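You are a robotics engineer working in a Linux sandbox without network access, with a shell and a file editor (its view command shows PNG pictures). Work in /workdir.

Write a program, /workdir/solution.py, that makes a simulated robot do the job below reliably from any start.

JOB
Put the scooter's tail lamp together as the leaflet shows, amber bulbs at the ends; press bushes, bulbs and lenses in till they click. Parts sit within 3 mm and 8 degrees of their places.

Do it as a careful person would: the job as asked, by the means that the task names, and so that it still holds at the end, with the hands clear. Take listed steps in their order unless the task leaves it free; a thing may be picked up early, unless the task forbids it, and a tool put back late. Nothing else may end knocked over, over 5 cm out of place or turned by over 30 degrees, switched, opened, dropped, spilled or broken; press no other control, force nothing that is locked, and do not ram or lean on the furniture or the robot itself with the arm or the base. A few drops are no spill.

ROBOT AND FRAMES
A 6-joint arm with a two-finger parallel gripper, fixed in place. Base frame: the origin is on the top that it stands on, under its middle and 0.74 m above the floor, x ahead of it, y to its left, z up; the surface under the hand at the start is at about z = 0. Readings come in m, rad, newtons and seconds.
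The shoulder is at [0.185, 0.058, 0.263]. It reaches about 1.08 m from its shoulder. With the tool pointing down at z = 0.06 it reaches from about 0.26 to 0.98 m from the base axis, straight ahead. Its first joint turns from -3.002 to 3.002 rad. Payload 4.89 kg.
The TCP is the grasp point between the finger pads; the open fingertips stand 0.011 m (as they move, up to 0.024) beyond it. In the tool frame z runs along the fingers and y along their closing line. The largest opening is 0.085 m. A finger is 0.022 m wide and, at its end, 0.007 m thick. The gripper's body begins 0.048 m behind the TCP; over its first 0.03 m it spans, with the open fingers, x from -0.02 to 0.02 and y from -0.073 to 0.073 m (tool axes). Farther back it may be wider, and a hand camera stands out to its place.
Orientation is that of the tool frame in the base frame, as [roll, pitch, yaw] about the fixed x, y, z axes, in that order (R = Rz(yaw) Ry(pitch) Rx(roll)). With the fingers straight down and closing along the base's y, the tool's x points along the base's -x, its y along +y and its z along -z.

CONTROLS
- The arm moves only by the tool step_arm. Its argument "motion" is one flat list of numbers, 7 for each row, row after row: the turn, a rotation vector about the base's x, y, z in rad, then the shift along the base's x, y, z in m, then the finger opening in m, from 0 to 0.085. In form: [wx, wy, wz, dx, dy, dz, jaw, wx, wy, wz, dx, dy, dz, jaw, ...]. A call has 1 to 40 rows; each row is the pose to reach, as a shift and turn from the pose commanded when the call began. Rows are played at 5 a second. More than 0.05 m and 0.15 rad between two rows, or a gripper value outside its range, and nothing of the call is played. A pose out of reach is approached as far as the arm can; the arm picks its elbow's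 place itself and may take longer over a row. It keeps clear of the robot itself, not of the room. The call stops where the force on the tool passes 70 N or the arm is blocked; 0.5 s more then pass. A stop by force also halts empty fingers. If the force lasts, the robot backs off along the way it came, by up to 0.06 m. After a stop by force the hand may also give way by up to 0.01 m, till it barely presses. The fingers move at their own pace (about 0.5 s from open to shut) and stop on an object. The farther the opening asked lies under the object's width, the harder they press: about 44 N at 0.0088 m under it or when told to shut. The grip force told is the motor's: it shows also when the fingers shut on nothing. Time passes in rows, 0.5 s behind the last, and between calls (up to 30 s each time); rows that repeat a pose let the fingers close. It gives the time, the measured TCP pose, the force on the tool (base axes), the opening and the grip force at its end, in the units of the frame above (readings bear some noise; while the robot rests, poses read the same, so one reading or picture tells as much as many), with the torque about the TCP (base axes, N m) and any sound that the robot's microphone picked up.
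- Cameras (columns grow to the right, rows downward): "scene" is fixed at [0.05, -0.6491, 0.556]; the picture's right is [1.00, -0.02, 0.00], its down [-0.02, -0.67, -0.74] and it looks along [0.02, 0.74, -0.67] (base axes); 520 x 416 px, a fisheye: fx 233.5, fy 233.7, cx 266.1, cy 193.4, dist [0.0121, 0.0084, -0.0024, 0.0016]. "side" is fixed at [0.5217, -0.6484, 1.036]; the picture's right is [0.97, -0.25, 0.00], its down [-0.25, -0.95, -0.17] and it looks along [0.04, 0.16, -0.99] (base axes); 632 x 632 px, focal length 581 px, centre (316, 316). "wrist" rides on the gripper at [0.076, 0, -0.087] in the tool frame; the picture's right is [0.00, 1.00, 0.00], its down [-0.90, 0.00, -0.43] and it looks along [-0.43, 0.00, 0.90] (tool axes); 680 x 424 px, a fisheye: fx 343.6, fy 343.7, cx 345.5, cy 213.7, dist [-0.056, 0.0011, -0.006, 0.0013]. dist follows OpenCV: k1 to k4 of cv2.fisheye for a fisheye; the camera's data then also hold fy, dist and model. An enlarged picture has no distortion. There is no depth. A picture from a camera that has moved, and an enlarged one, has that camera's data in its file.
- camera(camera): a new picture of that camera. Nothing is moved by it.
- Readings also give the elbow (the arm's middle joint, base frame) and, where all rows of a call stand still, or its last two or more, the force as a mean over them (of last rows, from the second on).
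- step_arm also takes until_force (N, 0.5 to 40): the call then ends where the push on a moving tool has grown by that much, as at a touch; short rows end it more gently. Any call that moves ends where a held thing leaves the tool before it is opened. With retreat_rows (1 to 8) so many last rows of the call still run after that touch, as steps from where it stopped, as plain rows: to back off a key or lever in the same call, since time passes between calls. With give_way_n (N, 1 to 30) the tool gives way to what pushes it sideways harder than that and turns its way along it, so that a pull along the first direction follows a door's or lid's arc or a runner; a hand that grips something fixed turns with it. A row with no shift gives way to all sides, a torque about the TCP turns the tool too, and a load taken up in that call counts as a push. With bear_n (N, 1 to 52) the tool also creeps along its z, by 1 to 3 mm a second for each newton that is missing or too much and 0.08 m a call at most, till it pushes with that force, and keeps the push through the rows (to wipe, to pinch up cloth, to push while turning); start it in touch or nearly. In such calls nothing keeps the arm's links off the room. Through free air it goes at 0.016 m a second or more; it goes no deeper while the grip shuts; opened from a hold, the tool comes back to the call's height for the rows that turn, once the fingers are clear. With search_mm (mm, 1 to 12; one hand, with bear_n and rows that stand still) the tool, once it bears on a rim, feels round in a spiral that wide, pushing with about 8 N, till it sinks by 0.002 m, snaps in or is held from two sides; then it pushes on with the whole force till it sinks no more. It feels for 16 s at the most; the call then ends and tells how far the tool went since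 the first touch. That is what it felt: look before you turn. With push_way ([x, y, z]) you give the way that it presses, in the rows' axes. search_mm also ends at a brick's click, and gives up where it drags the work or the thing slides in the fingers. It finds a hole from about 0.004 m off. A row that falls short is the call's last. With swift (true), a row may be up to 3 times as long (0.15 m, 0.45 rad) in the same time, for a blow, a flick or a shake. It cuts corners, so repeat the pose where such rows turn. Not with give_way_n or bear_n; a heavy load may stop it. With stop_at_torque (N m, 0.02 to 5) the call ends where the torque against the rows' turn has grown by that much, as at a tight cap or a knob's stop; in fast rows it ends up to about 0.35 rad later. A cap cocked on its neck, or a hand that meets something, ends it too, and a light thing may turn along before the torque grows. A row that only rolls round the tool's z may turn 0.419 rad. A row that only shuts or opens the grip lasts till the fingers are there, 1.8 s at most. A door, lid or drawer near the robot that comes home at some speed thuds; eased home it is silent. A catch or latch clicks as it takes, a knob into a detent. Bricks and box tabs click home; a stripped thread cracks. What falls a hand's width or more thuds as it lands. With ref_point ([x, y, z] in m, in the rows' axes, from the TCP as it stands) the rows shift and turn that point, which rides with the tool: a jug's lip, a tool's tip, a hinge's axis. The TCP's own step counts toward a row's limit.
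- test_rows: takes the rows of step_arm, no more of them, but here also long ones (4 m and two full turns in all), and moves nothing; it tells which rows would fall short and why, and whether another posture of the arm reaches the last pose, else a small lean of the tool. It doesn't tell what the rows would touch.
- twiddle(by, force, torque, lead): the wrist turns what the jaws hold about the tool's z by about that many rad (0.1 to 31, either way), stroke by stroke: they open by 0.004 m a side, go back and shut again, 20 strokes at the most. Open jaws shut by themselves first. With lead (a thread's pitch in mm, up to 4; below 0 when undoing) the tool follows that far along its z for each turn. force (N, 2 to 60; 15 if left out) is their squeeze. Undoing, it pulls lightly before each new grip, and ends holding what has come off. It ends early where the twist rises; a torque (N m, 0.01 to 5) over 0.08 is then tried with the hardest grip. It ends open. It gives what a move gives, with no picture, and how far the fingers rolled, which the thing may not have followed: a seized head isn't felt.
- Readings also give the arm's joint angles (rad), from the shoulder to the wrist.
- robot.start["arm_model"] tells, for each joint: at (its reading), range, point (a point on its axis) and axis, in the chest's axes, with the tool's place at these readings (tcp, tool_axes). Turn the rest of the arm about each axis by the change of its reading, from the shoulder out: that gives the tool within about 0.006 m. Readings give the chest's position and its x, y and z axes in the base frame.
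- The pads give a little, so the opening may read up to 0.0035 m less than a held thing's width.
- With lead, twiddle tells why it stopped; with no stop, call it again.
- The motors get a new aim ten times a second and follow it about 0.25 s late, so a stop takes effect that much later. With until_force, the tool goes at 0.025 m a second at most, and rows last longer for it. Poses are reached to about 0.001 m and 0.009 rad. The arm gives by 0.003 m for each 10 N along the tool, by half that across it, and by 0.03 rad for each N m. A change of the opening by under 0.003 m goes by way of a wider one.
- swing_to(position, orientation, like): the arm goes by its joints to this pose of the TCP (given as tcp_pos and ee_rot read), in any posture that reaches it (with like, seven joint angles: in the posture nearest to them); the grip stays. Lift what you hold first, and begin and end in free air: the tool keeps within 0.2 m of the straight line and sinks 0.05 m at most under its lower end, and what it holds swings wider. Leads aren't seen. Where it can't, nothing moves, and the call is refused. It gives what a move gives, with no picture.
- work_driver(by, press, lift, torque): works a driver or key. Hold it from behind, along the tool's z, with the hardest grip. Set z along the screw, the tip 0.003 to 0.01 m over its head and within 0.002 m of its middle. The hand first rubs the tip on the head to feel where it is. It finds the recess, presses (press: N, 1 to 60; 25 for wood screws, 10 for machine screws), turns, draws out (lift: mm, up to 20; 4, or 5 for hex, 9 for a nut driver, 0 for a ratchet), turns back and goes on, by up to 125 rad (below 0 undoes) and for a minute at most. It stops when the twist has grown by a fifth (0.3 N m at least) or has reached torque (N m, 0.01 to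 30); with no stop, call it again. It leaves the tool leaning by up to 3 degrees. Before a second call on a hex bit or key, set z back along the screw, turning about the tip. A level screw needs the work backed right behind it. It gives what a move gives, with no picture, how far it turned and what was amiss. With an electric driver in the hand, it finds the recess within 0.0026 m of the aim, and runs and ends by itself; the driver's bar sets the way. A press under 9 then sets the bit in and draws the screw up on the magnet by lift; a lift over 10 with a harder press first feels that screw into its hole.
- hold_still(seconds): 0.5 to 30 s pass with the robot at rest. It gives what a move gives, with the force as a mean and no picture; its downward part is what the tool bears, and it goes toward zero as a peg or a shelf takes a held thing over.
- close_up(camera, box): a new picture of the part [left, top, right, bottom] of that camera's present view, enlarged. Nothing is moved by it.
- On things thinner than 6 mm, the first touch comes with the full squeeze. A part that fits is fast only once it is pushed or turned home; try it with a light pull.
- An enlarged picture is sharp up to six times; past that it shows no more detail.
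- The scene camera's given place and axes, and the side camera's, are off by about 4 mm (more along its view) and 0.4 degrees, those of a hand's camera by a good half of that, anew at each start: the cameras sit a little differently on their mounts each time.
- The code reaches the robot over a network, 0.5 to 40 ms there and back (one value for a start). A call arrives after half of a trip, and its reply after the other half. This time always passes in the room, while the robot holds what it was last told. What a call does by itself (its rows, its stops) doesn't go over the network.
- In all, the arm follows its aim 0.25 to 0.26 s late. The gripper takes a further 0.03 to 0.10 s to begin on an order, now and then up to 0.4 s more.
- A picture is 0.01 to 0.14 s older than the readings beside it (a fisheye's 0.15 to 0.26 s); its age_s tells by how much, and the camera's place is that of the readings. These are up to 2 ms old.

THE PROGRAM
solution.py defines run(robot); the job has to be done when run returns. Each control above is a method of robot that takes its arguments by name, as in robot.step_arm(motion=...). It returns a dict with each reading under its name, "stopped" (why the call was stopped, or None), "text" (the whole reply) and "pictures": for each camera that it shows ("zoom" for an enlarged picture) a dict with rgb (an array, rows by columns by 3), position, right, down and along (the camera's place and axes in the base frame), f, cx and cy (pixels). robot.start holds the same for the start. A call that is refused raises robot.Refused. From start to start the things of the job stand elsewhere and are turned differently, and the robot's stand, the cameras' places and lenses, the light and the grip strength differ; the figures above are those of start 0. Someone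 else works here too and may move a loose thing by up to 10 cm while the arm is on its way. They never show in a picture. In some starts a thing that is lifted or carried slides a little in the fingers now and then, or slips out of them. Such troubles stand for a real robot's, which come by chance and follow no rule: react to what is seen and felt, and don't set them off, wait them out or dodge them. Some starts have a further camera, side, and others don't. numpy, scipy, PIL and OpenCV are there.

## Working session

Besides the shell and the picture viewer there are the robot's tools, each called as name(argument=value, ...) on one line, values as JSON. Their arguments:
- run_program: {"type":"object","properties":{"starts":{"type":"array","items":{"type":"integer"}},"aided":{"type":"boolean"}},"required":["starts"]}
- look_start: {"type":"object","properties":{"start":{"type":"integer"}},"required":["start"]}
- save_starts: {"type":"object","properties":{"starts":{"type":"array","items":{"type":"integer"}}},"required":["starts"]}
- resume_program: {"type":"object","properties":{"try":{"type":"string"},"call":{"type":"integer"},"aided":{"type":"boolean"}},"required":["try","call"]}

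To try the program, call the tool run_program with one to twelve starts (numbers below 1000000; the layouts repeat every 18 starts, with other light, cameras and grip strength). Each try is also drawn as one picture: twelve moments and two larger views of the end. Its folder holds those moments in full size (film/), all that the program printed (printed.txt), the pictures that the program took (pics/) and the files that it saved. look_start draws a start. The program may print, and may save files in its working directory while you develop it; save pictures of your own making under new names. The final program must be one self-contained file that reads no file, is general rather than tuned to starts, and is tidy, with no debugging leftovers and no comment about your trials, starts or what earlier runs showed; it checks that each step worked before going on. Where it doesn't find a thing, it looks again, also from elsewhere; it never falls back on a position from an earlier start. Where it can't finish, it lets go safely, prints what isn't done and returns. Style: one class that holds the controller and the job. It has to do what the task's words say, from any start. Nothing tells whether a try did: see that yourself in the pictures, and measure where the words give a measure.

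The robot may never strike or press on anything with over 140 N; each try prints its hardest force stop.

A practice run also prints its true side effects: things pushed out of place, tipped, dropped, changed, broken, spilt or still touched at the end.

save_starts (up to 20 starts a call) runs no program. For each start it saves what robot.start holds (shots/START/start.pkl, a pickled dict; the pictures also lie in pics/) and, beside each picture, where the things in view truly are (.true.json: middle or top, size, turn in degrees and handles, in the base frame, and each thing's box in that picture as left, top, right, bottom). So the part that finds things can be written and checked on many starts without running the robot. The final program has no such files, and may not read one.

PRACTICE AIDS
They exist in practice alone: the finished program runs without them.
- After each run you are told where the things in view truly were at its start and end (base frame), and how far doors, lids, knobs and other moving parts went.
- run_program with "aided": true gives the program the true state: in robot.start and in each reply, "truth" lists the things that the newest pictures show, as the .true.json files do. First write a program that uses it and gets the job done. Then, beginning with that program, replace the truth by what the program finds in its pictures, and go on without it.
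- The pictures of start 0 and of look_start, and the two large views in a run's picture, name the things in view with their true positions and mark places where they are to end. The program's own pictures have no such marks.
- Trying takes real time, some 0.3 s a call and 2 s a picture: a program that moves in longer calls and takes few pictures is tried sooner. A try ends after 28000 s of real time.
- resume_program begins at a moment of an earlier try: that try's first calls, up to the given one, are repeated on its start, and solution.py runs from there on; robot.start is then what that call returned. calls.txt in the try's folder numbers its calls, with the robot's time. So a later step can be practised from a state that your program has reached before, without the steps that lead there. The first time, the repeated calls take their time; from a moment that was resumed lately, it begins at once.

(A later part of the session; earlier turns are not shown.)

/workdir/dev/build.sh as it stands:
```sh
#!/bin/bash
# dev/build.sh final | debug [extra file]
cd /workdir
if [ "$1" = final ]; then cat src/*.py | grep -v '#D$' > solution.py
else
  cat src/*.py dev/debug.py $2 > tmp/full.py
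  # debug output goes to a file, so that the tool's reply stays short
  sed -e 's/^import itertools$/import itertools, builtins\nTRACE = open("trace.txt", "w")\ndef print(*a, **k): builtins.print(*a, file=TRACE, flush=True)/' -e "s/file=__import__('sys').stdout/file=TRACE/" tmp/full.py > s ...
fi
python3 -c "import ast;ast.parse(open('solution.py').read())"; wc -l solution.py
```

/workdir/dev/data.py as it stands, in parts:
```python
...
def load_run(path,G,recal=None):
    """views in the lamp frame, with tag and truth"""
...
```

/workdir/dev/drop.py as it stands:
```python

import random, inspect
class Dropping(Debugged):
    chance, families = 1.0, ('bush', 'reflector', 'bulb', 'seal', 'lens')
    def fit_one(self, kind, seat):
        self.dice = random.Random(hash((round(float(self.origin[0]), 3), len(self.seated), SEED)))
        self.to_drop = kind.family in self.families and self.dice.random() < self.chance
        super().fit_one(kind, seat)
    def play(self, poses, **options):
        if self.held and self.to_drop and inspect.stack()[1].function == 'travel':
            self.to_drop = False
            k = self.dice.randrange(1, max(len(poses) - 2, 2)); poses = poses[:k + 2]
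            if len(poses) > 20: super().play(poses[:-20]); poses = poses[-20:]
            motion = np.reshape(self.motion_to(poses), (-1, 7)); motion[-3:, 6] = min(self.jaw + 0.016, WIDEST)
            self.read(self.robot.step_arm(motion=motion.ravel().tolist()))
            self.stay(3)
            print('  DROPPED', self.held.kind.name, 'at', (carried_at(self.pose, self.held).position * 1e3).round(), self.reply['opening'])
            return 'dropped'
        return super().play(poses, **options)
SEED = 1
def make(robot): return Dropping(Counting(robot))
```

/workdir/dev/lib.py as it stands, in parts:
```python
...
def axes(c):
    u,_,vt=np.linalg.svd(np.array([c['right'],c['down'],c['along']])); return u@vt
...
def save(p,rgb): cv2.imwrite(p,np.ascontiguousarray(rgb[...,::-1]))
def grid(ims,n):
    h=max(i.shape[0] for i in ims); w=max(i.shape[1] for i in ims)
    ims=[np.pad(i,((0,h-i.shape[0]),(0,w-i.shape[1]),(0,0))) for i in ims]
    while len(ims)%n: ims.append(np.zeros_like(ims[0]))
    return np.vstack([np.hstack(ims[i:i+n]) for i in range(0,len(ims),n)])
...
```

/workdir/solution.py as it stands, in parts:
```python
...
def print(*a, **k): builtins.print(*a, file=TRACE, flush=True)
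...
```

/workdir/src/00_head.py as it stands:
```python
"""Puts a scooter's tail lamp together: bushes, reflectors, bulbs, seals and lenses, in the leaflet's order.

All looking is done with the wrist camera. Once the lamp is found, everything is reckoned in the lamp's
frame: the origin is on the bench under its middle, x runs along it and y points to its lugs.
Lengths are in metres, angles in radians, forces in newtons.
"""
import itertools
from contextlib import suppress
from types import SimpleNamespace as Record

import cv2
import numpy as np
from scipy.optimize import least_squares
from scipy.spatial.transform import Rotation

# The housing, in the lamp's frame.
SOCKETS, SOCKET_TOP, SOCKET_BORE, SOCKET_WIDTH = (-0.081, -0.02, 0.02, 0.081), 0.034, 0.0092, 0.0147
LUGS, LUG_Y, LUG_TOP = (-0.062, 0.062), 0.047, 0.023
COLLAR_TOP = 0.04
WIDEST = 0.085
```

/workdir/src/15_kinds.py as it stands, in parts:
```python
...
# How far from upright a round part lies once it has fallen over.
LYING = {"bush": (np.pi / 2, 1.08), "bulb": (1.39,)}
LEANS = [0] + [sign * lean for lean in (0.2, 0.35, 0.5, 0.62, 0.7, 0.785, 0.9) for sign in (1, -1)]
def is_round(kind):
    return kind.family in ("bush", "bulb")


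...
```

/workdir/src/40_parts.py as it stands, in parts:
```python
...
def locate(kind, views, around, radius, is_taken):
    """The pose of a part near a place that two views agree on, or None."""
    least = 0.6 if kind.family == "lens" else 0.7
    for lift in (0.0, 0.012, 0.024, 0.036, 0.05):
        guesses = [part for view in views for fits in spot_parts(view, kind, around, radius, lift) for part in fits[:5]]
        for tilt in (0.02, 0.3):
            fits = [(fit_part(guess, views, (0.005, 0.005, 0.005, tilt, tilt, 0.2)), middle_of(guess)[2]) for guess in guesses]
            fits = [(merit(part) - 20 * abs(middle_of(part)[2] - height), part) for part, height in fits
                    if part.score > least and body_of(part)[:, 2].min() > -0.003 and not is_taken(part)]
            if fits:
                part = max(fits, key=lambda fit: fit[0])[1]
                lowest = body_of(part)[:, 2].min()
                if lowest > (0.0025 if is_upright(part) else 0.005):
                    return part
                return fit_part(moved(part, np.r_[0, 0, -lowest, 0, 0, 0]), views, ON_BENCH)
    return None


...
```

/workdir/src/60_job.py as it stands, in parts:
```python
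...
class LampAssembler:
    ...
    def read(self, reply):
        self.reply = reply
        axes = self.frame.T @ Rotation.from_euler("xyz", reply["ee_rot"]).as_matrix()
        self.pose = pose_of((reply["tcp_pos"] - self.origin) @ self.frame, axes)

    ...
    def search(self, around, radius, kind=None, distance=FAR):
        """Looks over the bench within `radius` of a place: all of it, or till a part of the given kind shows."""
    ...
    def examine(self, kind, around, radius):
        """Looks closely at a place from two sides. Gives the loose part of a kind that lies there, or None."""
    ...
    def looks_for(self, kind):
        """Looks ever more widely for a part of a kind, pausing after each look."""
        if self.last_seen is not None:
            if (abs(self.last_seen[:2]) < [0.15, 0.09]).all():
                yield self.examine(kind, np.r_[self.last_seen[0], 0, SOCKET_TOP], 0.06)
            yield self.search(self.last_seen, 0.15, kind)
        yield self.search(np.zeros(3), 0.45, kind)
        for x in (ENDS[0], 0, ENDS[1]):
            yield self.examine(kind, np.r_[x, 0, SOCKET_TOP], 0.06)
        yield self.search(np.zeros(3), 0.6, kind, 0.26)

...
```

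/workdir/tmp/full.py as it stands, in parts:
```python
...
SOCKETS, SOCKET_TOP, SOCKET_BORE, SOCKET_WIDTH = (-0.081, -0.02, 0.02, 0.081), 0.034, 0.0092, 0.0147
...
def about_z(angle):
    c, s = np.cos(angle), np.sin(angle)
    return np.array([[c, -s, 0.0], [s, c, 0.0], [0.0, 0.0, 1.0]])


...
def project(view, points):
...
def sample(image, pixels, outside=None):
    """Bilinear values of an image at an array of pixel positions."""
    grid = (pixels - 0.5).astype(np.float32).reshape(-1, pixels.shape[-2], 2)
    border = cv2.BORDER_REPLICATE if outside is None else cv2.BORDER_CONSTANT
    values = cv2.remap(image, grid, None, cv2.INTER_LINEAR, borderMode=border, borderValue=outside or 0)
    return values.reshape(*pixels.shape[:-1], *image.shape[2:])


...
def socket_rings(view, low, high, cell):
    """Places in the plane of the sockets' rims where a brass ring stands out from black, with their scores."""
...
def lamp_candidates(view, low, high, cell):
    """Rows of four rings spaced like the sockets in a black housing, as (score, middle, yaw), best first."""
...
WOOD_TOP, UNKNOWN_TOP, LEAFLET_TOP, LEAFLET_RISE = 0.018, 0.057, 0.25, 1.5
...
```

```bash
cd /workdir; python3 - <<'E'
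s=open('src/40_parts.py').read()
s=s.replace('''    least = 0.6 if kind.family == "lens" else 0.7
''','''    least = 0.8 if kind.line else 0.7 if is_round(kind) else 0.6
''')
open('src/40_parts.py','w').write(s)
s=open('src/15_kinds.py').read()
s=s.replace('''"bulb": (1.39,)}''','''"bulb": (1.39, 1.55)}''')
open('src/15_kinds.py','w').write(s)
s=open('src/60_job.py').read()
s=s.replace('''            yield self.search(self.last_seen, 0.15, kind)
''','''            yield self.search(self.last_seen, 0.15, kind)
            yield self.examine(kind, np.r_[self.last_seen[:2], WOOD_TOP], 0.06)
''')
open('src/60_job.py','w').write(s)
E
sed -i "s/^    chance, families = .*/    chance, families = 0.75, ('bulb',)/" dev/drop.py; OMP_NUM_THREADS=1 python3 dev/t18.py 024_start15 024_start3 | grep -A8 'amber bulb'; dev/build.sh debug dev/drop.py
```

```text
amber bulb 6
     0 024_start15 107 0 None None
     0.78 024_start15 104 91 80 2.1
     0.79 024_start15 101 91 80 2.1
     0.8 024_start15 114 91 80 2.1
clear bulb 0
square seal 0
long seal 0
amber lens 0
1555 solution.py
```

run_program(starts=[0,3,15,5], aided=true)

```text
start 0: the program ran to its end; ended at 767 s after 711 calls; force stops 0; side effects: none; picture: runs/025_start0/film.png
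truly, at the start (base frame, m): square reflector middle [0.46, -0.466, 0.012], turned -14.0 degrees; square grey seal middle [0.505, -0.056, 0.011], turned -14.0 degrees; long reflector middle [0.393, -0.214, 0.012], turned -109.0 degrees; long grey seal middle [0.68, -0.22, 0.011], turned -36.0 degrees; square reflector middle [0.351, -0.344, 0.012], turned 4.0 degrees; square grey seal middle [0.554, -0.138, 0.011], turned -43.0 degrees; amber lens middle [0.683, -0.668, 0.014], turned -165.0 degrees; amber flasher bulb middle [0.496, -0.203, 0.017], turned -151.0 degrees; red lens middle [0.739, -0.507, 0.014], turned -34.0 degrees; clear stop bulb middle [0.625, -0.426, 0.017], turned -146.0 degrees; clear stop bulb middle [0.443, -0.293, 0.017], turned -49.0 degrees; amber lens middle [0.562, -0.583, 0.014], turned -76.0 degrees; amber flasher bulb middle [0.542, -0.429, 0.023], turned -49.0 degrees; blue mounting bush middle [0.806, -0.317, 0.009], turned 121.0 degrees; blue mounting bush middle [0.822, -0.498, 0.009], turned -174.0 degrees; bulb holder block middle [0.526, -0.41, 0.009], turned -49.0 degrees
truly, at the end (base frame, m): square reflector middle [0.556, -0.276, 0.032], turned -45.0 degrees; square grey seal middle [0.672, -0.391, 0.036], turned -45.0 degrees; long reflector middle [0.614, -0.333, 0.032], turned -45.0 degrees; long grey seal middle [0.614, -0.333, 0.036], turned -45.0 degrees; square grey seal middle [0.557, -0.276, 0.036], turned -45.0 degrees; amber lens middle [0.671, -0.391, 0.051], turned 135.0 degrees; amber flasher bulb middle [0.557, -0.276, 0.04], turned -151.0 degrees; red lens middle [0.614, -0.334, 0.051], turned -45.0 degrees; clear stop bulb middle [0.628, -0.348, 0.04], turned 9.0 degrees; clear stop bulb middle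 [0.6, -0.319, 0.04], turned -108.0 degrees; amber lens middle [0.557, -0.276, 0.051], turned -135.0 degrees; amber flasher bulb middle [0.671, -0.391, 0.04], turned -35.0 degrees; blue mounting bush middle [0.603, -0.256, 0.024], turned 165.0 degrees; blue mounting bush middle [0.691, -0.344, 0.024], turned -143.0 degrees; bulb holder block middle [0.526, -0.41, 0.009], turned -49.0 degrees; seal rest middle [0.68, -0.22, 0.005], turned -36.0 degrees

start 3: the program ran to its end; ended at 295 s after 327 calls; force stops 0; side effects: none; picture: runs/025_start3/film.png
truly, at the start (base frame, m): square reflector middle [0.504, -0.141, 0.012], turned -148.0 degrees; square grey seal middle [0.439, -0.084, 0.011], turned -77.0 degrees; long reflector middle [0.441, -0.209, 0.012], turned 46.0 degrees; long grey seal middle [0.747, -0.229, 0.011], turned -43.0 degrees; square reflector middle [0.336, -0.212, 0.012], turned 25.0 degrees; square grey seal middle [0.621, -0.09, 0.011], turned -70.0 degrees; amber lens middle [0.727, -0.455, 0.014], turned -53.0 degrees; amber flasher bulb middle [0.499, -0.259, 0.017], turned 166.0 degrees; red lens middle [0.855, -0.485, 0.014], turned 162.0 degrees; clear stop bulb middle [0.618, -0.5, 0.017], turned -16.0 degrees; clear stop bulb middle [0.463, -0.359, 0.017], turned 38.0 degrees; amber lens middle [0.534, -0.621, 0.014], turned 154.0 degrees; amber flasher bulb middle [0.552, -0.479, 0.017], turned -92.0 degrees; blue mounting bush middle [0.579, -0.428, 0.009], turned -67.0 degrees; blue mounting bush middle [0.824, -0.389, 0.009], turned 32.0 degrees; black pickup middle [0.437, 0.055, 0.014], turned -37.0 degrees
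truly, at the end (base frame, m): square reflector middle [0.504, -0.141, 0.012], turned -148.0 degrees; square grey seal middle [0.439, -0.084, 0.011], turned -77.0 degrees; long reflector middle [0.441, -0.209, 0.012], turned 46.0 degrees; long grey seal middle [0.747, -0.229, 0.011], turned -43.0 degrees; square reflector middle [0.336, -0.212, 0.012], turned 25.0 degrees; square grey seal middle [0.621, -0.09, 0.011], turned -70.0 degrees; amber lens middle [0.727, -0.455, 0.014], turned -53.0 degrees; amber flasher bulb middle [0.499, -0.259, 0.017], turned 166.0 degrees; red lens middle [0.855, -0.485, 0.014], turned 162.0 degrees; clear stop bulb middle [0.618, -0.5, 0.017], turned -16.0 degrees; clear stop bulb middle [0.463, -0.359, 0.017], turned 38.0 degrees; amber lens middle [0.534, -0.621, 0.014], turned 154.0 degrees; amber flasher bulb middle [0.552, -0.479, 0.017], turned -92.0 degrees; blue mounting bush middle [0.639, -0.221, 0.024], turned -38.0 degrees; blue mounting bush middle [0.758, -0.334, 0.015], turned 53.0 degrees; seal rest middle [0.747, -0.229, 0.005], turned -43.0 degrees

start 15: the program ran to its end; ended at 96 s after 55 calls; force stops 0; side effects: none; picture: runs/025_start15/film.png
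truly, at the start (base frame, m): square reflector middle [0.394, -0.167, 0.012], turned -88.0 degrees; square grey seal middle [0.554, -0.113, 0.011], turned -48.0 degrees; long reflector middle [0.48, -0.252, 0.012], turned -93.0 degrees; long grey seal middle [0.7, -0.242, 0.011], turned -45.0 degrees; square reflector middle [0.353, -0.386, 0.012], turned -50.0 degrees; square grey seal middle [0.619, -0.169, 0.011], turned -46.0 degrees; amber lens middle [0.777, -0.343, 0.014], turned -97.0 degrees; amber flasher bulb middle [0.555, -0.361, 0.017], turned 17.0 degrees; red lens middle [0.825, -0.503, 0.014], turned -78.0 degrees; clear stop bulb middle [0.647, -0.538, 0.017], turned 135.0 degrees; clear stop bulb middle [0.471, -0.481, 0.017], turned 43.0 degrees; amber lens middle [0.735, -0.666, 0.014], turned -4.0 degrees; amber flasher bulb middle [0.673, -0.593, 0.017], turned 81.0 degrees; blue mounting bush middle [0.617, -0.413, 0.009], turned -172.0 degrees; blue mounting bush middle [0.602, -0.59, 0.009], turned 60.0 degrees; seal rest middle [0.554, -0.113, 0.005], turned -48.0 degrees
truly, at the end (base frame, m): square reflector middle [0.394, -0.167, 0.012], turned -88.0 degrees; square grey seal middle [0.554, -0.113, 0.011], turned -48.0 degrees; long reflector middle [0.48, -0.252, 0.012], turned -93.0 degrees; long grey seal middle [0.7, -0.242, 0.011], turned -45.0 degrees; square reflector middle [0.353, -0.386, 0.012], turned -50.0 degrees; square grey seal middle [0.619, -0.169, 0.011], turned -46.0 degrees; amber lens middle [0.777, -0.343, 0.014], turned -97.0 degrees; amber flasher bulb middle [0.555, -0.361, 0.017], turned 17.0 degrees; red lens middle [0.825, -0.503, 0.014], turned -78.0 degrees; clear stop bulb middle [0.647, -0.538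, 0.017], turned 135.0 degrees; clear stop bulb middle [0.471, -0.481, 0.017], turned 43.0 degrees; amber lens middle [0.735, -0.666, 0.014], turned -4.0 degrees; amber flasher bulb middle [0.673, -0.593, 0.017], turned 81.0 degrees; blue mounting bush middle [0.617, -0.413, 0.009], turned -172.0 degrees; blue mounting bush middle [0.602, -0.59, 0.009], turned 60.0 degrees; bulb holder block middle [0.578, -0.44, 0.009], turned -45.0 degrees

start 5: the program ran to its end; ended at 41 s after 65 calls; force stops 0; side effects: none; picture: runs/025_start5/film.png
truly, at the start (base frame, m): square reflector middle [0.509, -0.384, 0.012], turned 32.0 degrees; square grey seal middle [0.623, -0.106, 0.011], turned -28.0 degrees; long reflector middle [0.576, -0.256, 0.012], turned 35.0 degrees; long grey seal middle [0.825, -0.246, 0.011], turned -45.0 degrees; square reflector middle [0.418, -0.421, 0.012], turned -112.0 degrees; square grey seal middle [0.697, -0.15, 0.011], turned -47.0 degrees; amber lens middle [0.589, -0.485, 0.014], turned -131.0 degrees; amber flasher bulb middle [0.67, -0.384, 0.023], turned -59.0 degrees; red lens middle [0.878, -0.479, 0.014], turned -129.0 degrees; clear stop bulb middle [0.654, -0.536, 0.017], turned -71.0 degrees; clear stop bulb middle [0.596, -0.321, 0.017], turned -11.0 degrees; amber lens middle [0.846, -0.667, 0.014], turned 108.0 degrees; amber flasher bulb middle [0.696, -0.426, 0.023], turned -59.0 degrees; blue mounting bush middle [0.855, -0.427, 0.009], turned 44.0 degrees; blue mounting bush middle [0.929, -0.331, 0.009], turned 18.0 degrees; red pole washer middle [0.426, -0.11, 0.019], turned -45.0 degrees
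truly, at the end (base frame, m): square reflector middle [0.509, -0.384, 0.012], turned 32.0 degrees; square grey seal middle [0.623, -0.106, 0.011], turned -28.0 degrees; long reflector middle [0.576, -0.256, 0.012], turned 35.0 degrees; long grey seal middle [0.825, -0.246, 0.011], turned -45.0 degrees; square reflector middle [0.418, -0.421, 0.012], turned -112.0 degrees; square grey seal middle [0.697, -0.15, 0.011], turned -47.0 degrees; amber lens middle [0.589, -0.485, 0.014], turned -131.0 degrees; amber flasher bulb middle [0.67, -0.384, 0.023], turned -59.0 degrees; red lens middle [0.878, -0.479, 0.014], turned -129.0 degrees; clear stop bulb middle [0.654, -0.536, 0.017], turned -71.0 degrees; clear stop bulb middle [0.596, -0.321, 0.017], turned -11.0 degrees; amber lens middle [0.846, -0.667, 0.014], turned 108.0 degrees; amber flasher bulb middle [0.696, -0.426, 0.023], turned -59.0 degrees; blue mounting bush middle [0.855, -0.427, 0.009], turned 44.0 degrees; blue mounting bush middle [0.929, -0.331, 0.009], turned 18.0 degrees; stator leaflet middle [0.482, 0.341, 0.133], turned -45.0 degrees
```

```bash
cd /workdir; for s in 15 5; do echo "### $s"; cut -c1-170 runs/025_start$s/trace.txt | tail -25; done; echo; echo '### 3'; cut -c1-170 runs/025_start3/trace.txt | sed -n 1,70p
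```

```text
### 15
LAMP [ 0.6493 -0.3688 -0.0007] -44.9 [-0.1 -0.8  1.2 -1.5 -2.4 -3.9] 0.49 6
FOUND [('amber bulb', np.float64(0.55))] 17
== blue bush -0.062 64.7
   (call 54)
blue bush: there is no clear way; trying again
blue bush: there is no clear way; trying again
blue bush: there is no clear way; trying again
blue bush: there is no clear way; trying again
blue bush: there is no clear way; trying again
blue bush: there is no clear way; trying again
blue bush: there is no clear way; trying again
blue bush: there is no clear way; trying again
blue bush: there is no clear way; trying again
blue bush: there is no clear way; trying again
blue bush: there is no clear way; trying again
blue bush: there is no clear way; trying again
blue bush: there is no clear way; trying again
blue bush: there is no clear way; trying again
blue bush: there is no clear way; trying again
blue bush: there is no clear way; trying again
Stopped: the blue bush could not be put in. Not in place: blue bush, blue bush, square reflector, square reflector, long reflector, amber bulb, amber bulb, clear bulb, cl
CPU 97 s, 20 moves, 21 pictures
### 5
Stopped: the lamp was not found. Not in place: blue bush, blue bush, square reflector, square reflector, long reflector, amber bulb, amber bulb, clear bulb, clear bulb, s
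CPU 4 s, 23 moves, 43 pictures

### 3
LAMP [ 0.6492 -0.2979 -0.    ] -45.0 [ 1.3  0.2  0.8 -6.5 -0.5  4.8] 0.5 6
FOUND [('amber bulb', np.float64(0.54))] 16
== blue bush -0.062 106.2
   (call 84)
   examined [35, 36] [  41.8 -141.8    9. ] z [0. 0. 1.] [0.99 0.99]  err [-0.5 -0.1  0. ] tilt 0
  grasp [ 0.042 -0.142  0.034  1.047  0.     0.   ] 0.03 0.007 0.0
   pregrasp [37] [  42.  -141.7    9. ] z [0. 0. 1.] [0.99] moved [0.2 0.  0. ] err [-0.3 -0.1  0. ] tilt 0
  grip [0.8 0.1 0.2] 0.0177 38.1 held [ 0.3  0.4 25.3]
   inhand 38 | 0.88 [-0.2 -0.1  0. ] [-0. -0. -0.] | 0.95 [-0.8 -0.2  0.5] [-0.  -3.8 -0. ] err [-0.1 -0.1 -0.1] tilt 1
  search 2 from [-0.9 -0.4 11.2] to [ 0.4 -0.1  0.2] 1 [0.0, 0.1, 0.3] 0.0177 stopped in row 8: it sank and 
== blue bush 0.062 136.2
   (call 112)
   examined [39, 40] [187.8  59.2   9. ] z [0. 0. 1.] [0.98 0.96]  err [-0.2  0.   0. ] tilt 0
  grasp [0.188 0.059 0.034 1.309 0.    0.   ] 0.03 0.0097 0.0
   pregrasp [41] [187.8  59.1   9. ] z [0. 0. 1.] [0.94] moved [ 0.1 -0.1 -0. ] err [-0.2 -0.1  0. ] tilt 0
  grip [-0.3 -0.3 -0.1] 0.0171 35.7 held [-0.3 -0.3 25. ]
     [158 s]  stopped in row 11: the held thing left the tool; the command 0.0101
blue bush: it slipped out of the fingers; trying again
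   seat [42, 43] [60.7 47.7 27. ] z [-0.09  0.    1.  ] [0.23 0.04] moved [-1.3  0.7  3. ] err [-41.7  -3.7  12. ] tilt 90
   examined NONE [44, 45]
   examined [47, 48] [102.6  51.5  15.3] z [ 0.99  0.14 -0.01] [0.82 0.89]  err [0.2 0.  0.3] tilt 90
blue bush: there is no way to grip or move it; trying again
   seat [49, 50] [60.  44.5 26.2] z [-0.07 -0.07  1.  ] [0.08 0.06] moved [-2.  -2.5  2.2] err [-42.5  -6.9  11.2] tilt 90
   examined [51, 52] [102.6  51.4  15.5] z [ 0.99  0.14 -0.01] [0.83 0.89]  err [ 0.2 -0.   0.5] tilt 90
blue bush: there is no way to grip or move it; trying again
   seat [53, 54] [64.  46.4 27.1] z [ 0.07 -0.06  1.  ] [0.13 0.05] moved [ 2.  -0.6  3.1] err [-38.5  -5.1  12.1] tilt 90
   examined [55, 56] [102.6  51.4  15.4] z [ 0.99  0.14 -0.01] [0.83 0.88]  err [ 0.2 -0.   0.4] tilt 90
blue bush: there is no way to grip or move it; trying again
   seat [57, 58] [61.9 48.7 24. ] z [-0.    0.01  1.  ] [0.25 0.05] moved [-0.1  1.7 -0. ] err [-40.5  -2.7   9. ] tilt 90
   examined [59, 60] [103.   50.8  15.7] z [ 0.99  0.14 -0.01] [0.84 0.88]  err [ 0.5 -0.6  0.7] tilt 90
blue bush: there is no way to grip or move it; trying again
   seat [61, 62] [61.8 48.9 24. ] z [-0.    0.01  1.  ] [0.25 0.05] moved [-0.2  1.9  0. ] err [-40.6  -2.6   9. ] tilt 90
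   examined [63, 64] [102.6  51.6  15.4] z [ 0.99  0.14 -0.01] [0.8  0.89]  err [0.2 0.2 0.4] tilt 90
blue bush: there is no way to grip or move it; trying again
   seat [65, 66] [63.4 48.  27. ] z [0.09 0.01 1.  ] [0.23 0.04] moved [1.4 1.  3. ] err [-39.1  -3.5  12. ] tilt 90
   examined [67, 68] [102.7  51.4  15.6] z [ 0.99  0.14 -0.01] [0.83 0.88]  err [ 0.3 -0.   0.6] tilt 90
blue bush: there is no way to grip or move it; trying again
   seat [69, 70] [63.3 48.1 27. ] z [0.06 0.06 1.  ] [0.25 0.04] moved [1.3 1.1 3. ] err [-39.1  -3.3  12. ] tilt 90
   examined [71, 72] [102.5  51.5  15.7] z [ 0.99  0.14 -0.01] [0.83 0.88]  err [0.1 0.1 0.7] tilt 90
blue bush: there is no way to grip or move it; trying again
   seat [73, 74] [59.8 47.5 30. ] z [0.01 0.   1.  ] [0.21 0.05] moved [-2.2  0.5  6. ] err [-42.6  -3.9  15. ] tilt 90
   examined [75, 76] [102.5  51.3  15.5] z [ 0.99  0.14 -0.01] [0.82 0.88]  err [ 0.1 -0.1  0.5] tilt 90
blue bush: there is no way to grip or move it; trying again
   seat [77, 78] [61.6 48.7 24. ] z [-0.    0.01  1.  ] [0.25 0.05] moved [-0.4  1.7  0. ] err [-40.8  -2.7   9. ] tilt 90
   examined [79, 80] [102.5  51.3  16.4] z [ 0.99  0.14 -0.01] [0.83 0.88]  err [ 0.1 -0.1  1.4] tilt 90
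blue bush: there is no way to grip or move it; trying again
   seat [81, 82] [63.3 48.  27. ] z [0.06 0.06 1.  ] [0.25 0.04] moved [1.3 1.  3. ] err [-39.2  -3.4  12. ] tilt 90
   examined [83, 84] [102.5  51.5  15.3] z [ 0.99  0.14 -0.01] [0.82 0.88]  err [0.  0.1 0.3] tilt 90
blue bush: there is no way to grip or move it; trying again
   seat [85, 86] [61.3 48.2 27.1] z [-0.06  0.06  1.  ] [0.26 0.04] moved [-0.7  1.2  3.1] err [-41.1  -3.3  12.1] tilt 90
   examined [87, 88] [102.5  51.3  15.4] z [ 0.99  0.14 -0.01] [0.82 0.89]  err [ 0.1 -0.1  0.4] tilt 90
blue bush: there is no way to grip or move it; trying again
   seat [89, 90] [63.3 47.8 27.1] z [0.09 0.   1.  ] [0.24 0.04] moved [1.3 0.8 3.1] err [-39.1  -3.6  12.1] tilt 90
   examined [91, 92] [102.6  51.4  15.6] z [ 0.99  0.14 -0.01] [0.82 0.89]  err [ 0.2 -0.   0.6] tilt 90
blue bush: there is no way to grip or move it; trying again
   seat [93, 94] [63.4 47.9 27. ] z [0.09 0.   1.  ] [0.23 0.04] moved [1.4 0.9 3. ] err [-39.   -3.5  12. ] tilt 90
   examined [95, 96] [102.7  51.3  15.9] z [ 0.99  0.14 -0.01] [0.83 0.89]  err [ 0.2 -0.2  0.9] tilt 90
blue bush: there is no way to grip or move it; trying again
   seat [97, 98] [63.1 48.2 27.1] z [0.06 0.06 1.  ] [0.25 0.04] moved [1.1 1.2 3.1] err [-39.4  -3.2  12.1] tilt 90
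   examined [99, 100] [102.6  51.5  15. ] z [ 0.99  0.14 -0.01] [0.81 0.89]  err [0.2 0.1 0. ] tilt 90
blue bush: there is no way to grip or move it; trying again
   seat [101, 102] [60.9 48.3 27. ] z [-0.06  0.06  1.  ] [0.26 0.04] moved [-1.1  1.3  3. ] err [-41.5  -3.2  12. ] tilt 90
   examined [103, 104] [102.6  51.4  16.1] z [ 0.99  0.14 -0.01] [0.83 0.89]  err [ 0.1 -0.   1.1] tilt 90
blue bush: there is no way to grip or move it; trying again
Stopped: the blue bush could not be put in. Not in place: blue bush, square reflector, square reflector, long reflector, amber bulb, amber bulb, clear bulb, clear bulb, s
CPU 60 s, 129 moves, 105 pictures
```

```bash
cd /workdir; grep -n -A60 '== amber bulb' runs/025_start0/trace.txt | cut -c1-170 | head -120
```

```text
48:== amber bulb -0.081 278.3
49-   (call 242)
50-   examined [53, 54] [-176.     8.    16.5] z [0. 0. 1.] [0.95 0.94]  err [-0.6  0.  -0.8] tilt 0
51-  grasp [-0.176  0.008  0.042  0.     0.     0.   ] 0.03 0.018 0.0
52-   pregrasp [55] [-176.1    7.9   16.5] z [0. 0. 1.] [0.92] moved [-0.1 -0.   0. ] err [-0.8 -0.  -0.8] tilt 0
53-  grip [-0.1 -0.5  0.2] 0.0173 19.0 held [-0.1  0.4 26.2]
54-   inhand 56 | 0.72 [-0.3  0.1  0. ] [ 0. -0. -0.] | 0.76 [-0.7  0.1  0.1] [ 0.  -1.2  0. ] err [-0.6 -0.1  0.2] tilt 0
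55-  search 2 from [-0.2  0.4 13.1] to [ 0.3 -0.4 -0.3] 3 [0.0, -0.5, 1.1] 0.0173 stopped in row 8: it sank and 
56:== amber bulb 0.081 306.5
57-   (call 270)
58-   examined [57, 58] [  17.4 -118.4   22.9] z [ 0. -0.  1.] [0.86 0.85]  err [-0.2  0.  -0.3] tilt 0
59-  grasp [ 0.017 -0.118  0.049  6.021  0.     0.   ] 0.03 0.0064 0.0
60-   pregrasp [59] [  17.3 -118.    22.9] z [ 0. -0.  1.] [0.79] moved [-0.1  0.4 -0. ] err [-0.3  0.5 -0.3] tilt 0
61-  grip [ 0.2  0.4 -0.2] 0.0171 16.7 held [ 0.1 -0.5 25.7]
62-   inhand 60 | 0.73 [-0.9  0.1 -0. ] [0. 0. 0.] | 0.73 [-1.2  0.1  0.2] [ 0.  -0.5  0. ] err [-0.9 -0.3 -0.8] tilt 1
63-  search 2 from [-0.3 -0.4 13.6] to [ 0.3  0.3 -0.5] 4 [1.0, -0.2, 0.7] 0.0171 stopped in row 8: it sank and 
64-== clear bulb -0.02 336.8
65-   (call 300)
66-   examined [61, 62] [ 73.3 -57.2  16.5] z [ 0. -0.  1.] [0.99 0.93]  err [-0.6  0.2 -0.8] tilt 0
67-  grasp [ 0.073 -0.057  0.042  1.309  0.     0.   ] 0.03 0.0064 0.13
68-   pregrasp [63] [ 73.4 -57.1  16.5] z [ 0. -0.  1.] [0.89] moved [0.1 0.1 0. ] err [-0.5  0.3 -0.8] tilt 0
69-  grip [0.5 0.  0.4] 0.0168 17.0 held [ 0.3  0.6 26.4]
70-  DROPPED clear bulb at [ 54. -45.  57.] 0.0117
71-clear bulb: it slipped out of the fingers; trying again
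72-   examined [64, 65] [-148.8  -93.    16.5] z [0. 0. 1.] [0.99 0.95]  err [-0.1  0.1 -0.8] tilt 0
73-  grasp [-0.149 -0.093  0.042  1.047  0.     0.   ] 0.03 0.018 0.0
74-   pregrasp [66] [-148.6  -92.7   16.5] z [0. 0. 1.] [0.92] moved [0.3 0.3 0. ] err [ 0.1  0.4 -0.8] tilt 0
75-  grip [-0.1  0.6  0.3] 0.0163 16.3 held [ 0.5 -0.3 26.3]
76-   inhand 67 | 0.72 [-0.4  0.1 -0. ] [0. 0. 0.] | 0.85 [ 0.6  0.3 -0.9] [ 0.   1.8 -0. ] err [-0.1 -0.1 -1. ] tilt 0
77-  search 2 from [-0.1 -0.2 12.6] to [ 0.5 -0.2  0.1] 5 [-0.1, -1.1, -0.5] 0.0163 stopped in row 8: it sank and 
78-== clear bulb 0.02 390.0
79-   (call 352)
80-   examined NONE [68, 69]
81-   examined [75, 76] [ 72.4 -57.4  16.5] z [ 0. -0.  1.] [0.99 0.94]  err [-0.1  0.  -0.8] tilt 0
82-  grasp [ 0.072 -0.057  0.042  1.309  0.     0.   ] 0.03 0.0066 0.13
83-   pregrasp [77] [ 72.4 -57.2  16.5] z [ 0. -0.  1.] [0.89] moved [0.  0.2 0. ] err [-0.1  0.2 -0.8] tilt 0
84-  grip [-0.1 -0.   0.4] 0.0174 17.9 held [ 0.  -0.1 26.4]
85-  DROPPED clear bulb at [ 47. -28.  57.] 0.0121
86-clear bulb: it slipped out of the fingers; trying again
87-   examined [78, 79] [ 62.3 -48.3   7.6] z [ 0.98 -0.06  0.18] [0.91 0.87]  err [-0.9 -0.   0.3] tilt 79
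88-   examined [80, 81] [ 62.3 -48.1   8.5] z [ 1.   -0.04  0.02] [0.9  0.87]  err [-0.9  0.2  1.3] tilt 79
89-  drag [ 0.062 -0.048  0.054  0.     0.     0.   ] [-0.   -0.02  0.  ]
90-   examined [82, 83] [ 59.6 -55.4   8.5] z [ 1.   -0.09  0.02] [0.89 0.87]  err [-0.8 -0.   1.3] tilt 78
91-  drag [ 0.06  -0.055  0.054  0.     0.     0.   ] [-0.   -0.02  0.  ]
92-   examined [84, 85] [ 59.1 -73.    8.5] z [ 0.98 -0.19  0.02] [0.9  0.91]  err [-0.7  0.   0.3] tilt 84
93-  grasp [ 0.076 -0.076  0.028 -0.192 -0.7    0.   ] 0.03 0.0026 3.94
94-   pregrasp [86] [ 59.  -73.1   8.5] z [ 0.98 -0.19  0.02] [0.9] moved [-0.  -0.1  0. ] err [-0.8 -0.   0.3] tilt 84
95-  grip [-0.3 -0.1  0.3] 0.0167 15.8 held [-0.2  0.2 26.3]
96-   inhand 87 | 0.85 [ 0.7 -0.   0. ] [ 0.  0. -0.] | 0.84 [ 0.7 -0.  -0.1] [ 0.  -0.5 -0. ] err [-0.7  0.1  0.5] tilt 85
97-  set down at [ 0.024 -0.189  0.034  5.761  0.844 -0.002]
98-  touched [-0.4 -0.2 -0.4] [-0.3, 0.3, 0.0]
99-   examined [88, 89] [  42.  -200.5   16.5] z [ 0. -0.  1.] [0.99 0.97]  err [-0.7  0.6 -0.8] tilt 0
100-  grasp [ 0.042 -0.2    0.042  5.76   0.     0.   ] 0.03 0.0173 0.0
101-   pregrasp [90] [  42.3 -200.4   16.5] z [ 0. -0.  1.] [0.96] moved [0.3 0.1 0. ] err [-0.4  0.7 -0.8] tilt 0
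102-  grip [0.1 0.8 0.2] 0.0169 17.1 held [-0.3 -0.7 26.2]
103-   inhand 91 | 0.79 [-0.5  0.  -0. ] [0. 0. 0.] | 0.92 [ 1.   0.2 -1.4] [0.  2.5 0. ] err [-0.   0.2 -1.1] tilt 0
104-  search 2 from [ 0.6 -0.5 13.7] to [ 0.7  0.2 -0.7] 6 [-0.1, -0.6, 0.8] 0.0169 stopped in row 8: it sank and 
105-== square seal -0.081 530.1
106-   (call 487)
107-   examined [92, 93] [-180.7   94.8   10.3] z [0. 0. 1.] [1.   0.98]  err [-0.1 -0.1 -0.9] tilt 0
108-  grasp [-0.181  0.095  0.025  0.038  0.     0.   ] 0.072 0.0058 0.08
109-   pregrasp [94] [-180.3   94.9   10.3] z [0. 0. 1.] [0.96] moved [0.4 0.1 0. ] err [ 0.3 -0.  -0.9] tilt 0
110-  grip [0.  0.  0.5] 0.0594 13.4 held [ 0.1 -0.1 15.3]
111-   inhand 95 | 0.69 [0.3 0.1 0. ] [-0.  0.  0.] | 0.73 [0.8 0.  0.7] [ 0.  -2.1  0. ] err [-0.1 -0.2 -0.4] tilt 0
112-  lowered to [0.2 0.6 5.9] [0.5, 0.1, 0.8]
113-  search 2 from [0.2 0.6 5.9] to [-0.6 -0.   2.7] 6 [0.0, 0.4, 1.8] 0.0594 stopped in row 8: it sank and 
114-   seat [96, 97] [-81.5   0.1  36. ] z [0.01 0.   1.  ] [0.98 0.96] moved [-0.5  0.1  0.5] err [-1.   0.2 -0.3] tilt 0
115-== square seal 0.081 569.9
116-   (call 525)
```

```bash
cd /workdir; ls runs/025_start5/pics | head -20; cat dev/data.py | head -30; python3 - <<'E'
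import cv2,glob,numpy as np
F=sorted(glob.glob('runs/025_start5/pics/*zoom*.png'))[:8]
I=[cv2.resize(cv2.imread(f),(400,400)) for f in F]
cv2.imwrite('tmp/a.png',np.vstack([np.hstack(I[:4]),np.hstack(I[4:])]))
E
```

```text
000_scene.json
000_scene.png
000_side.json
000_side.png
000_wrist.json
000_wrist.png
003_wrist.json
003_wrist.png
004_zoom.json
004_zoom.png
007_wrist.json
007_wrist.png
008_zoom.json
008_zoom.png
010_wrist.json
010_wrist.png
011_zoom.json
011_zoom.png
013_wrist.json
013_wrist.png
import sys,glob,pickle,json; sys.path.insert(0,'dev')
from lib import save,grid
import numpy as np,cv2
def source(*names):
    g={}
    exec(compile(''.join(open(f'src/{n}').read() for n in names),'src','exec'),g); return g
def load_run(path,G,recal=None):
    """views in the lamp frame, with tag and truth"""
    L=pickle.load(open(path+'/log.pkl','rb'))
    F=sorted((f for f in glob.glob(path+'/pics/*.png') if '/000_' not in f),key=lambda f:int(f.split('/')[-1].split('_')[0]))
    if 'tint' in L: F=[path+'/pics/000_wrist.png']+F
    middle,yaw,err=recal or (L['middle'],L['yaw'],L['error']); R=G['about_z'](yaw); V=[]
    for f,e in zip(F,L['log']):
        p=e['picture']; u,_,vt=np.linalg.svd(np.array([p['right'],p['down'],p['along']]))
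        v=G['Record'](rgb=cv2.imread(f)[...,::-1].astype(np.float32),position=(p['position']-middle)@R,axes=u@vt@R,f=np.array([p['f'],p.get('fy',p['f'])]),centre=np.array([p['cx'],p['cy']]),dist=p.get('dist'))
        v=G['remounted'](v,err); v.tag=e['tag']; v.file=f
        v.tcp=(np.array(e['tcp'])-middle)@R; v.tool=R.T@G['Rotation'].from_euler('xyz',e['rot']).as_matrix(); v.opening=e['jaw']
        v.truth=[dict(t,p=(np.array(t['centre'])-middle)@R,a=np.radians(t.get('yaw',0))-yaw) for t in e['truth'] or []]
        V.append(v)
    return V,L
```

View /workdir/tmp/a.png

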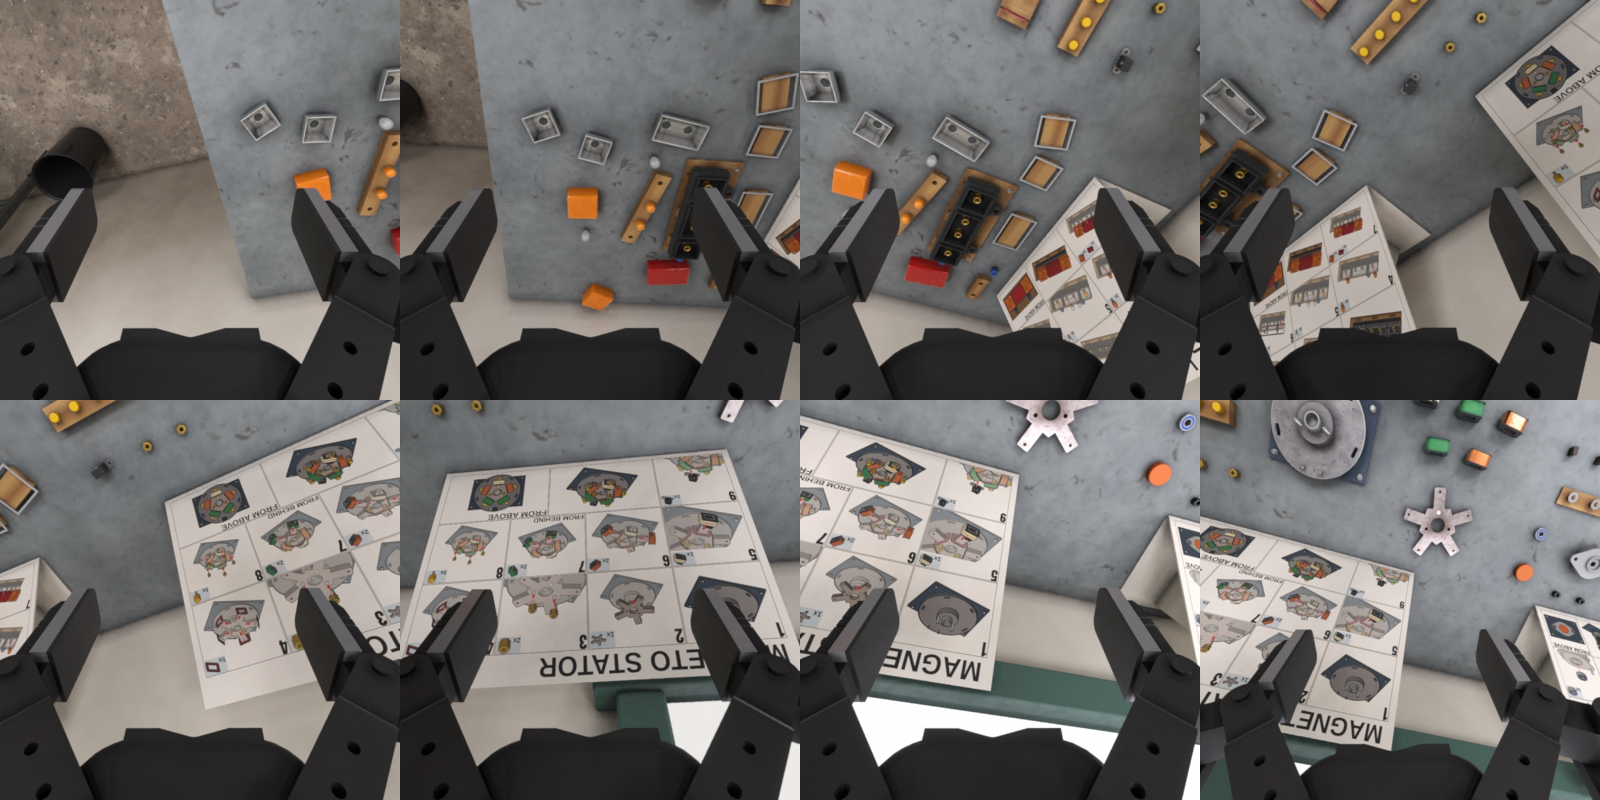

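```bash
cd /workdir; cat > dev/t19.py <<'E'
import sys,re; sys.path.insert(0,'dev')
from t3 import *
r=sys.argv[1]
V,L=load_run('runs/'+r,G,(np.zeros(3),0,np.zeros(6))); I=[]
for i,v in enumerate(V):
    if v.dist is not None: continue
    t=v.position+v.axes[2]*(v.position[2]/-v.axes[2,2])
    C=lamp_candidates(v,t[:2]-.45,t[:2]+.45,.001)
    print(i,t,[(round(float(s),2),m.round(3),round(np.degrees(y))) for s,m,y in C[:3]])
    c=project(v,np.array([.745,-.345,.03]))
    if (c>0).all() and (c<v.rgb.shape[0]).all(): I.append(cv2.resize(v.rgb.astype(np.uint8),(400,400)))
save('tmp/a.png',grid(I[:12],4))
E
python3 dev/t19.py 025_start5; grep LAMP runs/022_start5/trace.txt
```

```text
2 [ 0.36 -0.53  0.  ] []
4 [ 0.52 -0.39 -0.  ] []
6 [ 0.62 -0.21 -0.  ] []
8 [ 0.66 -0.    0.  ] [(0.06, array([ 0.71, -0.32,  0.  ]), 0)]
10 [0.63 0.21 0.  ] []
12 [0.52 0.39 0.  ] []
14 [0.36 0.52 0.  ] []
16 [0.32 0.45 0.  ] []
18 [0.46 0.33 0.  ] []
20 [0.54 0.17 0.  ] []
22 [ 0.57 -0.    0.  ] []
24 [ 0.55 -0.17  0.  ] []
26 [ 0.45 -0.33  0.  ] []
28 [ 0.32 -0.45  0.  ] []
30 [ 0.4  -0.61 -0.  ] []
32 [ 0.59 -0.45  0.  ] [(0.19, array([ 0.75, -0.33,  0.  ]), -46)]
34 [ 0.71 -0.24  0.  ] []
36 [ 0.76 -0.    0.  ] []
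38 [0.72 0.24 0.  ] []
40 [0.59 0.45 0.  ] []
42 [0.43 0.58 0.  ] []
LAMP [ 0.7546 -0.3337 -0.0007] -44.57 [ 2.   1.5 -1.6 -2.5  1.8 -6.5] 0.5 6
```

View /workdir/tmp/a.png

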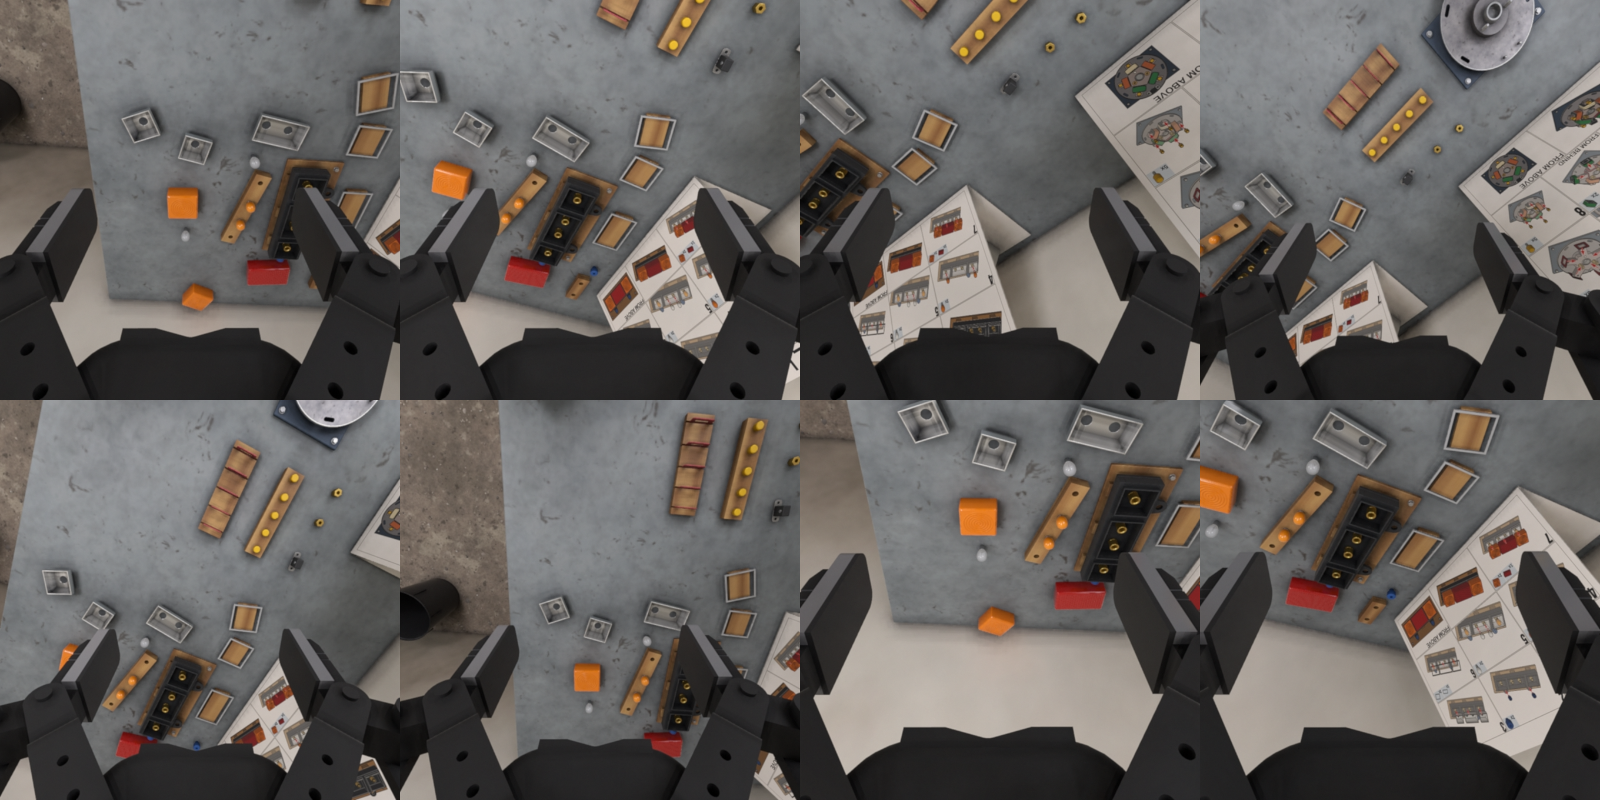

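```bash
cd /workdir; cat > dev/t20.py <<'E'
import sys,re; sys.path.insert(0,'dev')
from t3 import *
import os
for r in sys.argv[1:]:
    V,L=load_run('runs/'+r,G,(np.zeros(3),0,np.zeros(6)))
    mid,yaw=(L['middle'],L['yaw']) if r!='025_start5' else (np.array([.7546,-.3337,0]),-.778)
    S=np.array([mid+about_z(yaw)@[x,0,SOCKET_TOP] for x in SOCKETS])
    for i,v in enumerate(V):
        if v.dist is not None or i<2 or V[i-1].dist is None: continue
        c=project(v,S)
        if not((c>0).all() and (c<v.rgb.shape[0]).all()): continue
        t=v.position+v.axes[2]*(v.position[2]/-v.axes[2,2])
        R,sc=socket_rings(v,t[:2]-.45,t[:2]+.45,.001)
        d=np.linalg.norm(R[None]-S[:,None],axis=-1); k=d.argmin(1)
        light=v.rgb.mean(-1); floor=np.array([[x, y, SOCKET_TOP] for x in (-0.097, -0.065, -0.035, 0, 0.035, 0.065, 0.097) for y in (-0.016, 0.016)])
        dark=np.median(sample(light,project(v,floor@about_z(yaw).T+mid)))/np.median(light[light>15])
        print(r,i,len(R),k,d.min(1)*1e3,sc[k],'span %.1f'%(1e3*np.linalg.norm(R[k[0]]-R[k[3]])),'dark %.2f'%dark,len(lamp_candidates(v,t[:2]-.45,t[:2]+.45,.001)))
E
python3 dev/t20.py 025_start5 022_start5 025_start3 025_start15 025_start0 021_start17 021_start10 021_start2 020_start11
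```

```text
025_start5 4 62 [ 9 50 50  7] [15.1  34.4   8.93  5.39] [0.15 0.07 0.07 0.17] span 170.5 dark 0.34 0
025_start5 6 80 [8 7 9 6] [ 8.03  8.41  3.19 10.28] [0.19 0.19 0.19 0.19] span 160.5 dark 0.21 0
025_start5 22 80 [22 17 41 56] [ 1.99  8.42 13.23 34.27] [0.11 0.13 0.08 0.06] span 157.8 dark 0.29 0
025_start5 24 80 [ 6  4 10  9] [ 9.42  9.8   3.94 10.97] [0.18 0.18 0.17 0.17] span 160.5 dark 0.19 0
025_start5 26 66 [48 16 13 14] [50.93  5.54  6.02  6.44] [0.07 0.14 0.17 0.16] span 154.3 dark 0.29 0
025_start5 32 55 [4 8 7 9] [ 4.71  5.18  4.67 13.28] [0.21 0.19 0.19 0.19] span 154.2 dark 0.20 1
025_start5 34 80 [7 6 8 9] [ 7.11  8.68  5.11 11.74] [0.19 0.2  0.19 0.18] span 157.7 dark 0.20 0
022_start5 4 60 [ 8 50 50  6] [15.63 35.99  7.56 13.03] [0.15 0.07 0.07 0.17] span 164.1 dark 0.39 0
022_start5 6 80 [ 4  8  9 10] [ 8.73  9.13  3.66 11.23] [0.19 0.19 0.18 0.18] span 159.8 dark 0.20 0
022_start5 22 80 [19  7 34 52] [ 1.91  8.29 15.88 34.4 ] [0.11 0.15 0.09 0.07] span 158.6 dark 0.29 0
022_start5 24 80 [3 5 7 9] [ 9.35  9.99  3.33 10.88] [0.18 0.18 0.17 0.16] span 160.5 dark 0.18 0
022_start5 26 66 [46 15 10 14] [52.28 12.06  5.64 14.15] [0.08 0.15 0.17 0.16] span 140.9 dark 0.28 0
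022_start5 32 52 [6 8 7 9] [ 7.6   6.07  5.7  14.08] [0.2  0.19 0.19 0.18] span 156.3 dark 0.21 0
022_start5 34 80 [ 7  6  8 10] [ 7.01  8.57  5.08 11.64] [0.2  0.2  0.19 0.19] span 157.7 dark 0.20 0
025_start3 10 80 [2 3 4 6] [4.54 3.74 2.87 1.05] [0.22 0.2  0.19 0.17] span 165.5 dark 0.16 1
025_start3 12 77 [2 3 4 7] [3.77 4.29 2.45 2.63] [0.21 0.2  0.19 0.17] span 162.6 dark 0.16 1
025_start15 2 35 [4 1 2 5] [3.08 2.14 2.8  4.55] [0.18 0.2  0.2  0.18] span 168.3 dark 0.20 2
025_start15 4 80 [4 6 7 9] [2.22 2.27 2.95 3.55] [0.2  0.19 0.19 0.17] span 164.8 dark 0.16 1
025_start0 2 46 [9 2 1 3] [9.49 5.57 5.24 3.25] [0.15 0.21 0.21 0.19] span 167.0 dark 0.16 1
025_start0 4 80 [2 4 3 6] [4.11 5.71 6.11 7.  ] [0.24 0.21 0.21 0.19] span 159.1 dark 0.17 2
021_start17 4 67 [3 8 5 7] [5.56 6.24 6.9  8.7 ] [0.19 0.17 0.17 0.17] span 165.5 dark 0.24 2
021_start17 6 80 [ 1  5  9 12] [4.85 2.64 7.48 9.44] [0.18 0.17 0.17 0.16] span 166.9 dark 0.18 0
021_start17 22 80 [3 1 5 4] [5.35 2.81 9.18 3.58] [0.17 0.18 0.16 0.16] span 160.5 dark 0.23 1
021_start10 4 76 [2 5 3 6] [1.83 1.46 0.78 2.05] [0.21 0.19 0.19 0.17] span 158.4 dark 0.14 1
021_start10 6 80 [2 3 4 8] [2.63 4.46 3.15 4.9 ] [0.21 0.2  0.2  0.17] span 157.0 dark 0.17 1
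021_start2 10 80 [ 1  6 12  7] [2.41 2.56 2.71 2.79] [0.22 0.19 0.18 0.19] span 162.6 dark 0.17 1
021_start2 12 77 [ 7  8  9 10] [2.31 2.33 3.18 3.23] [0.2  0.2  0.19 0.18] span 161.9 dark 0.15 1
020_start11 4 56 [2 3 4 7] [1.85 2.85 2.5  2.88] [0.21 0.19 0.19 0.18] span 161.2 dark 0.13 1
020_start11 6 80 [3 6 5 7] [2.21 2.58 3.26 3.64] [0.21 0.18 0.19 0.18] span 161.9 dark 0.15 1
```

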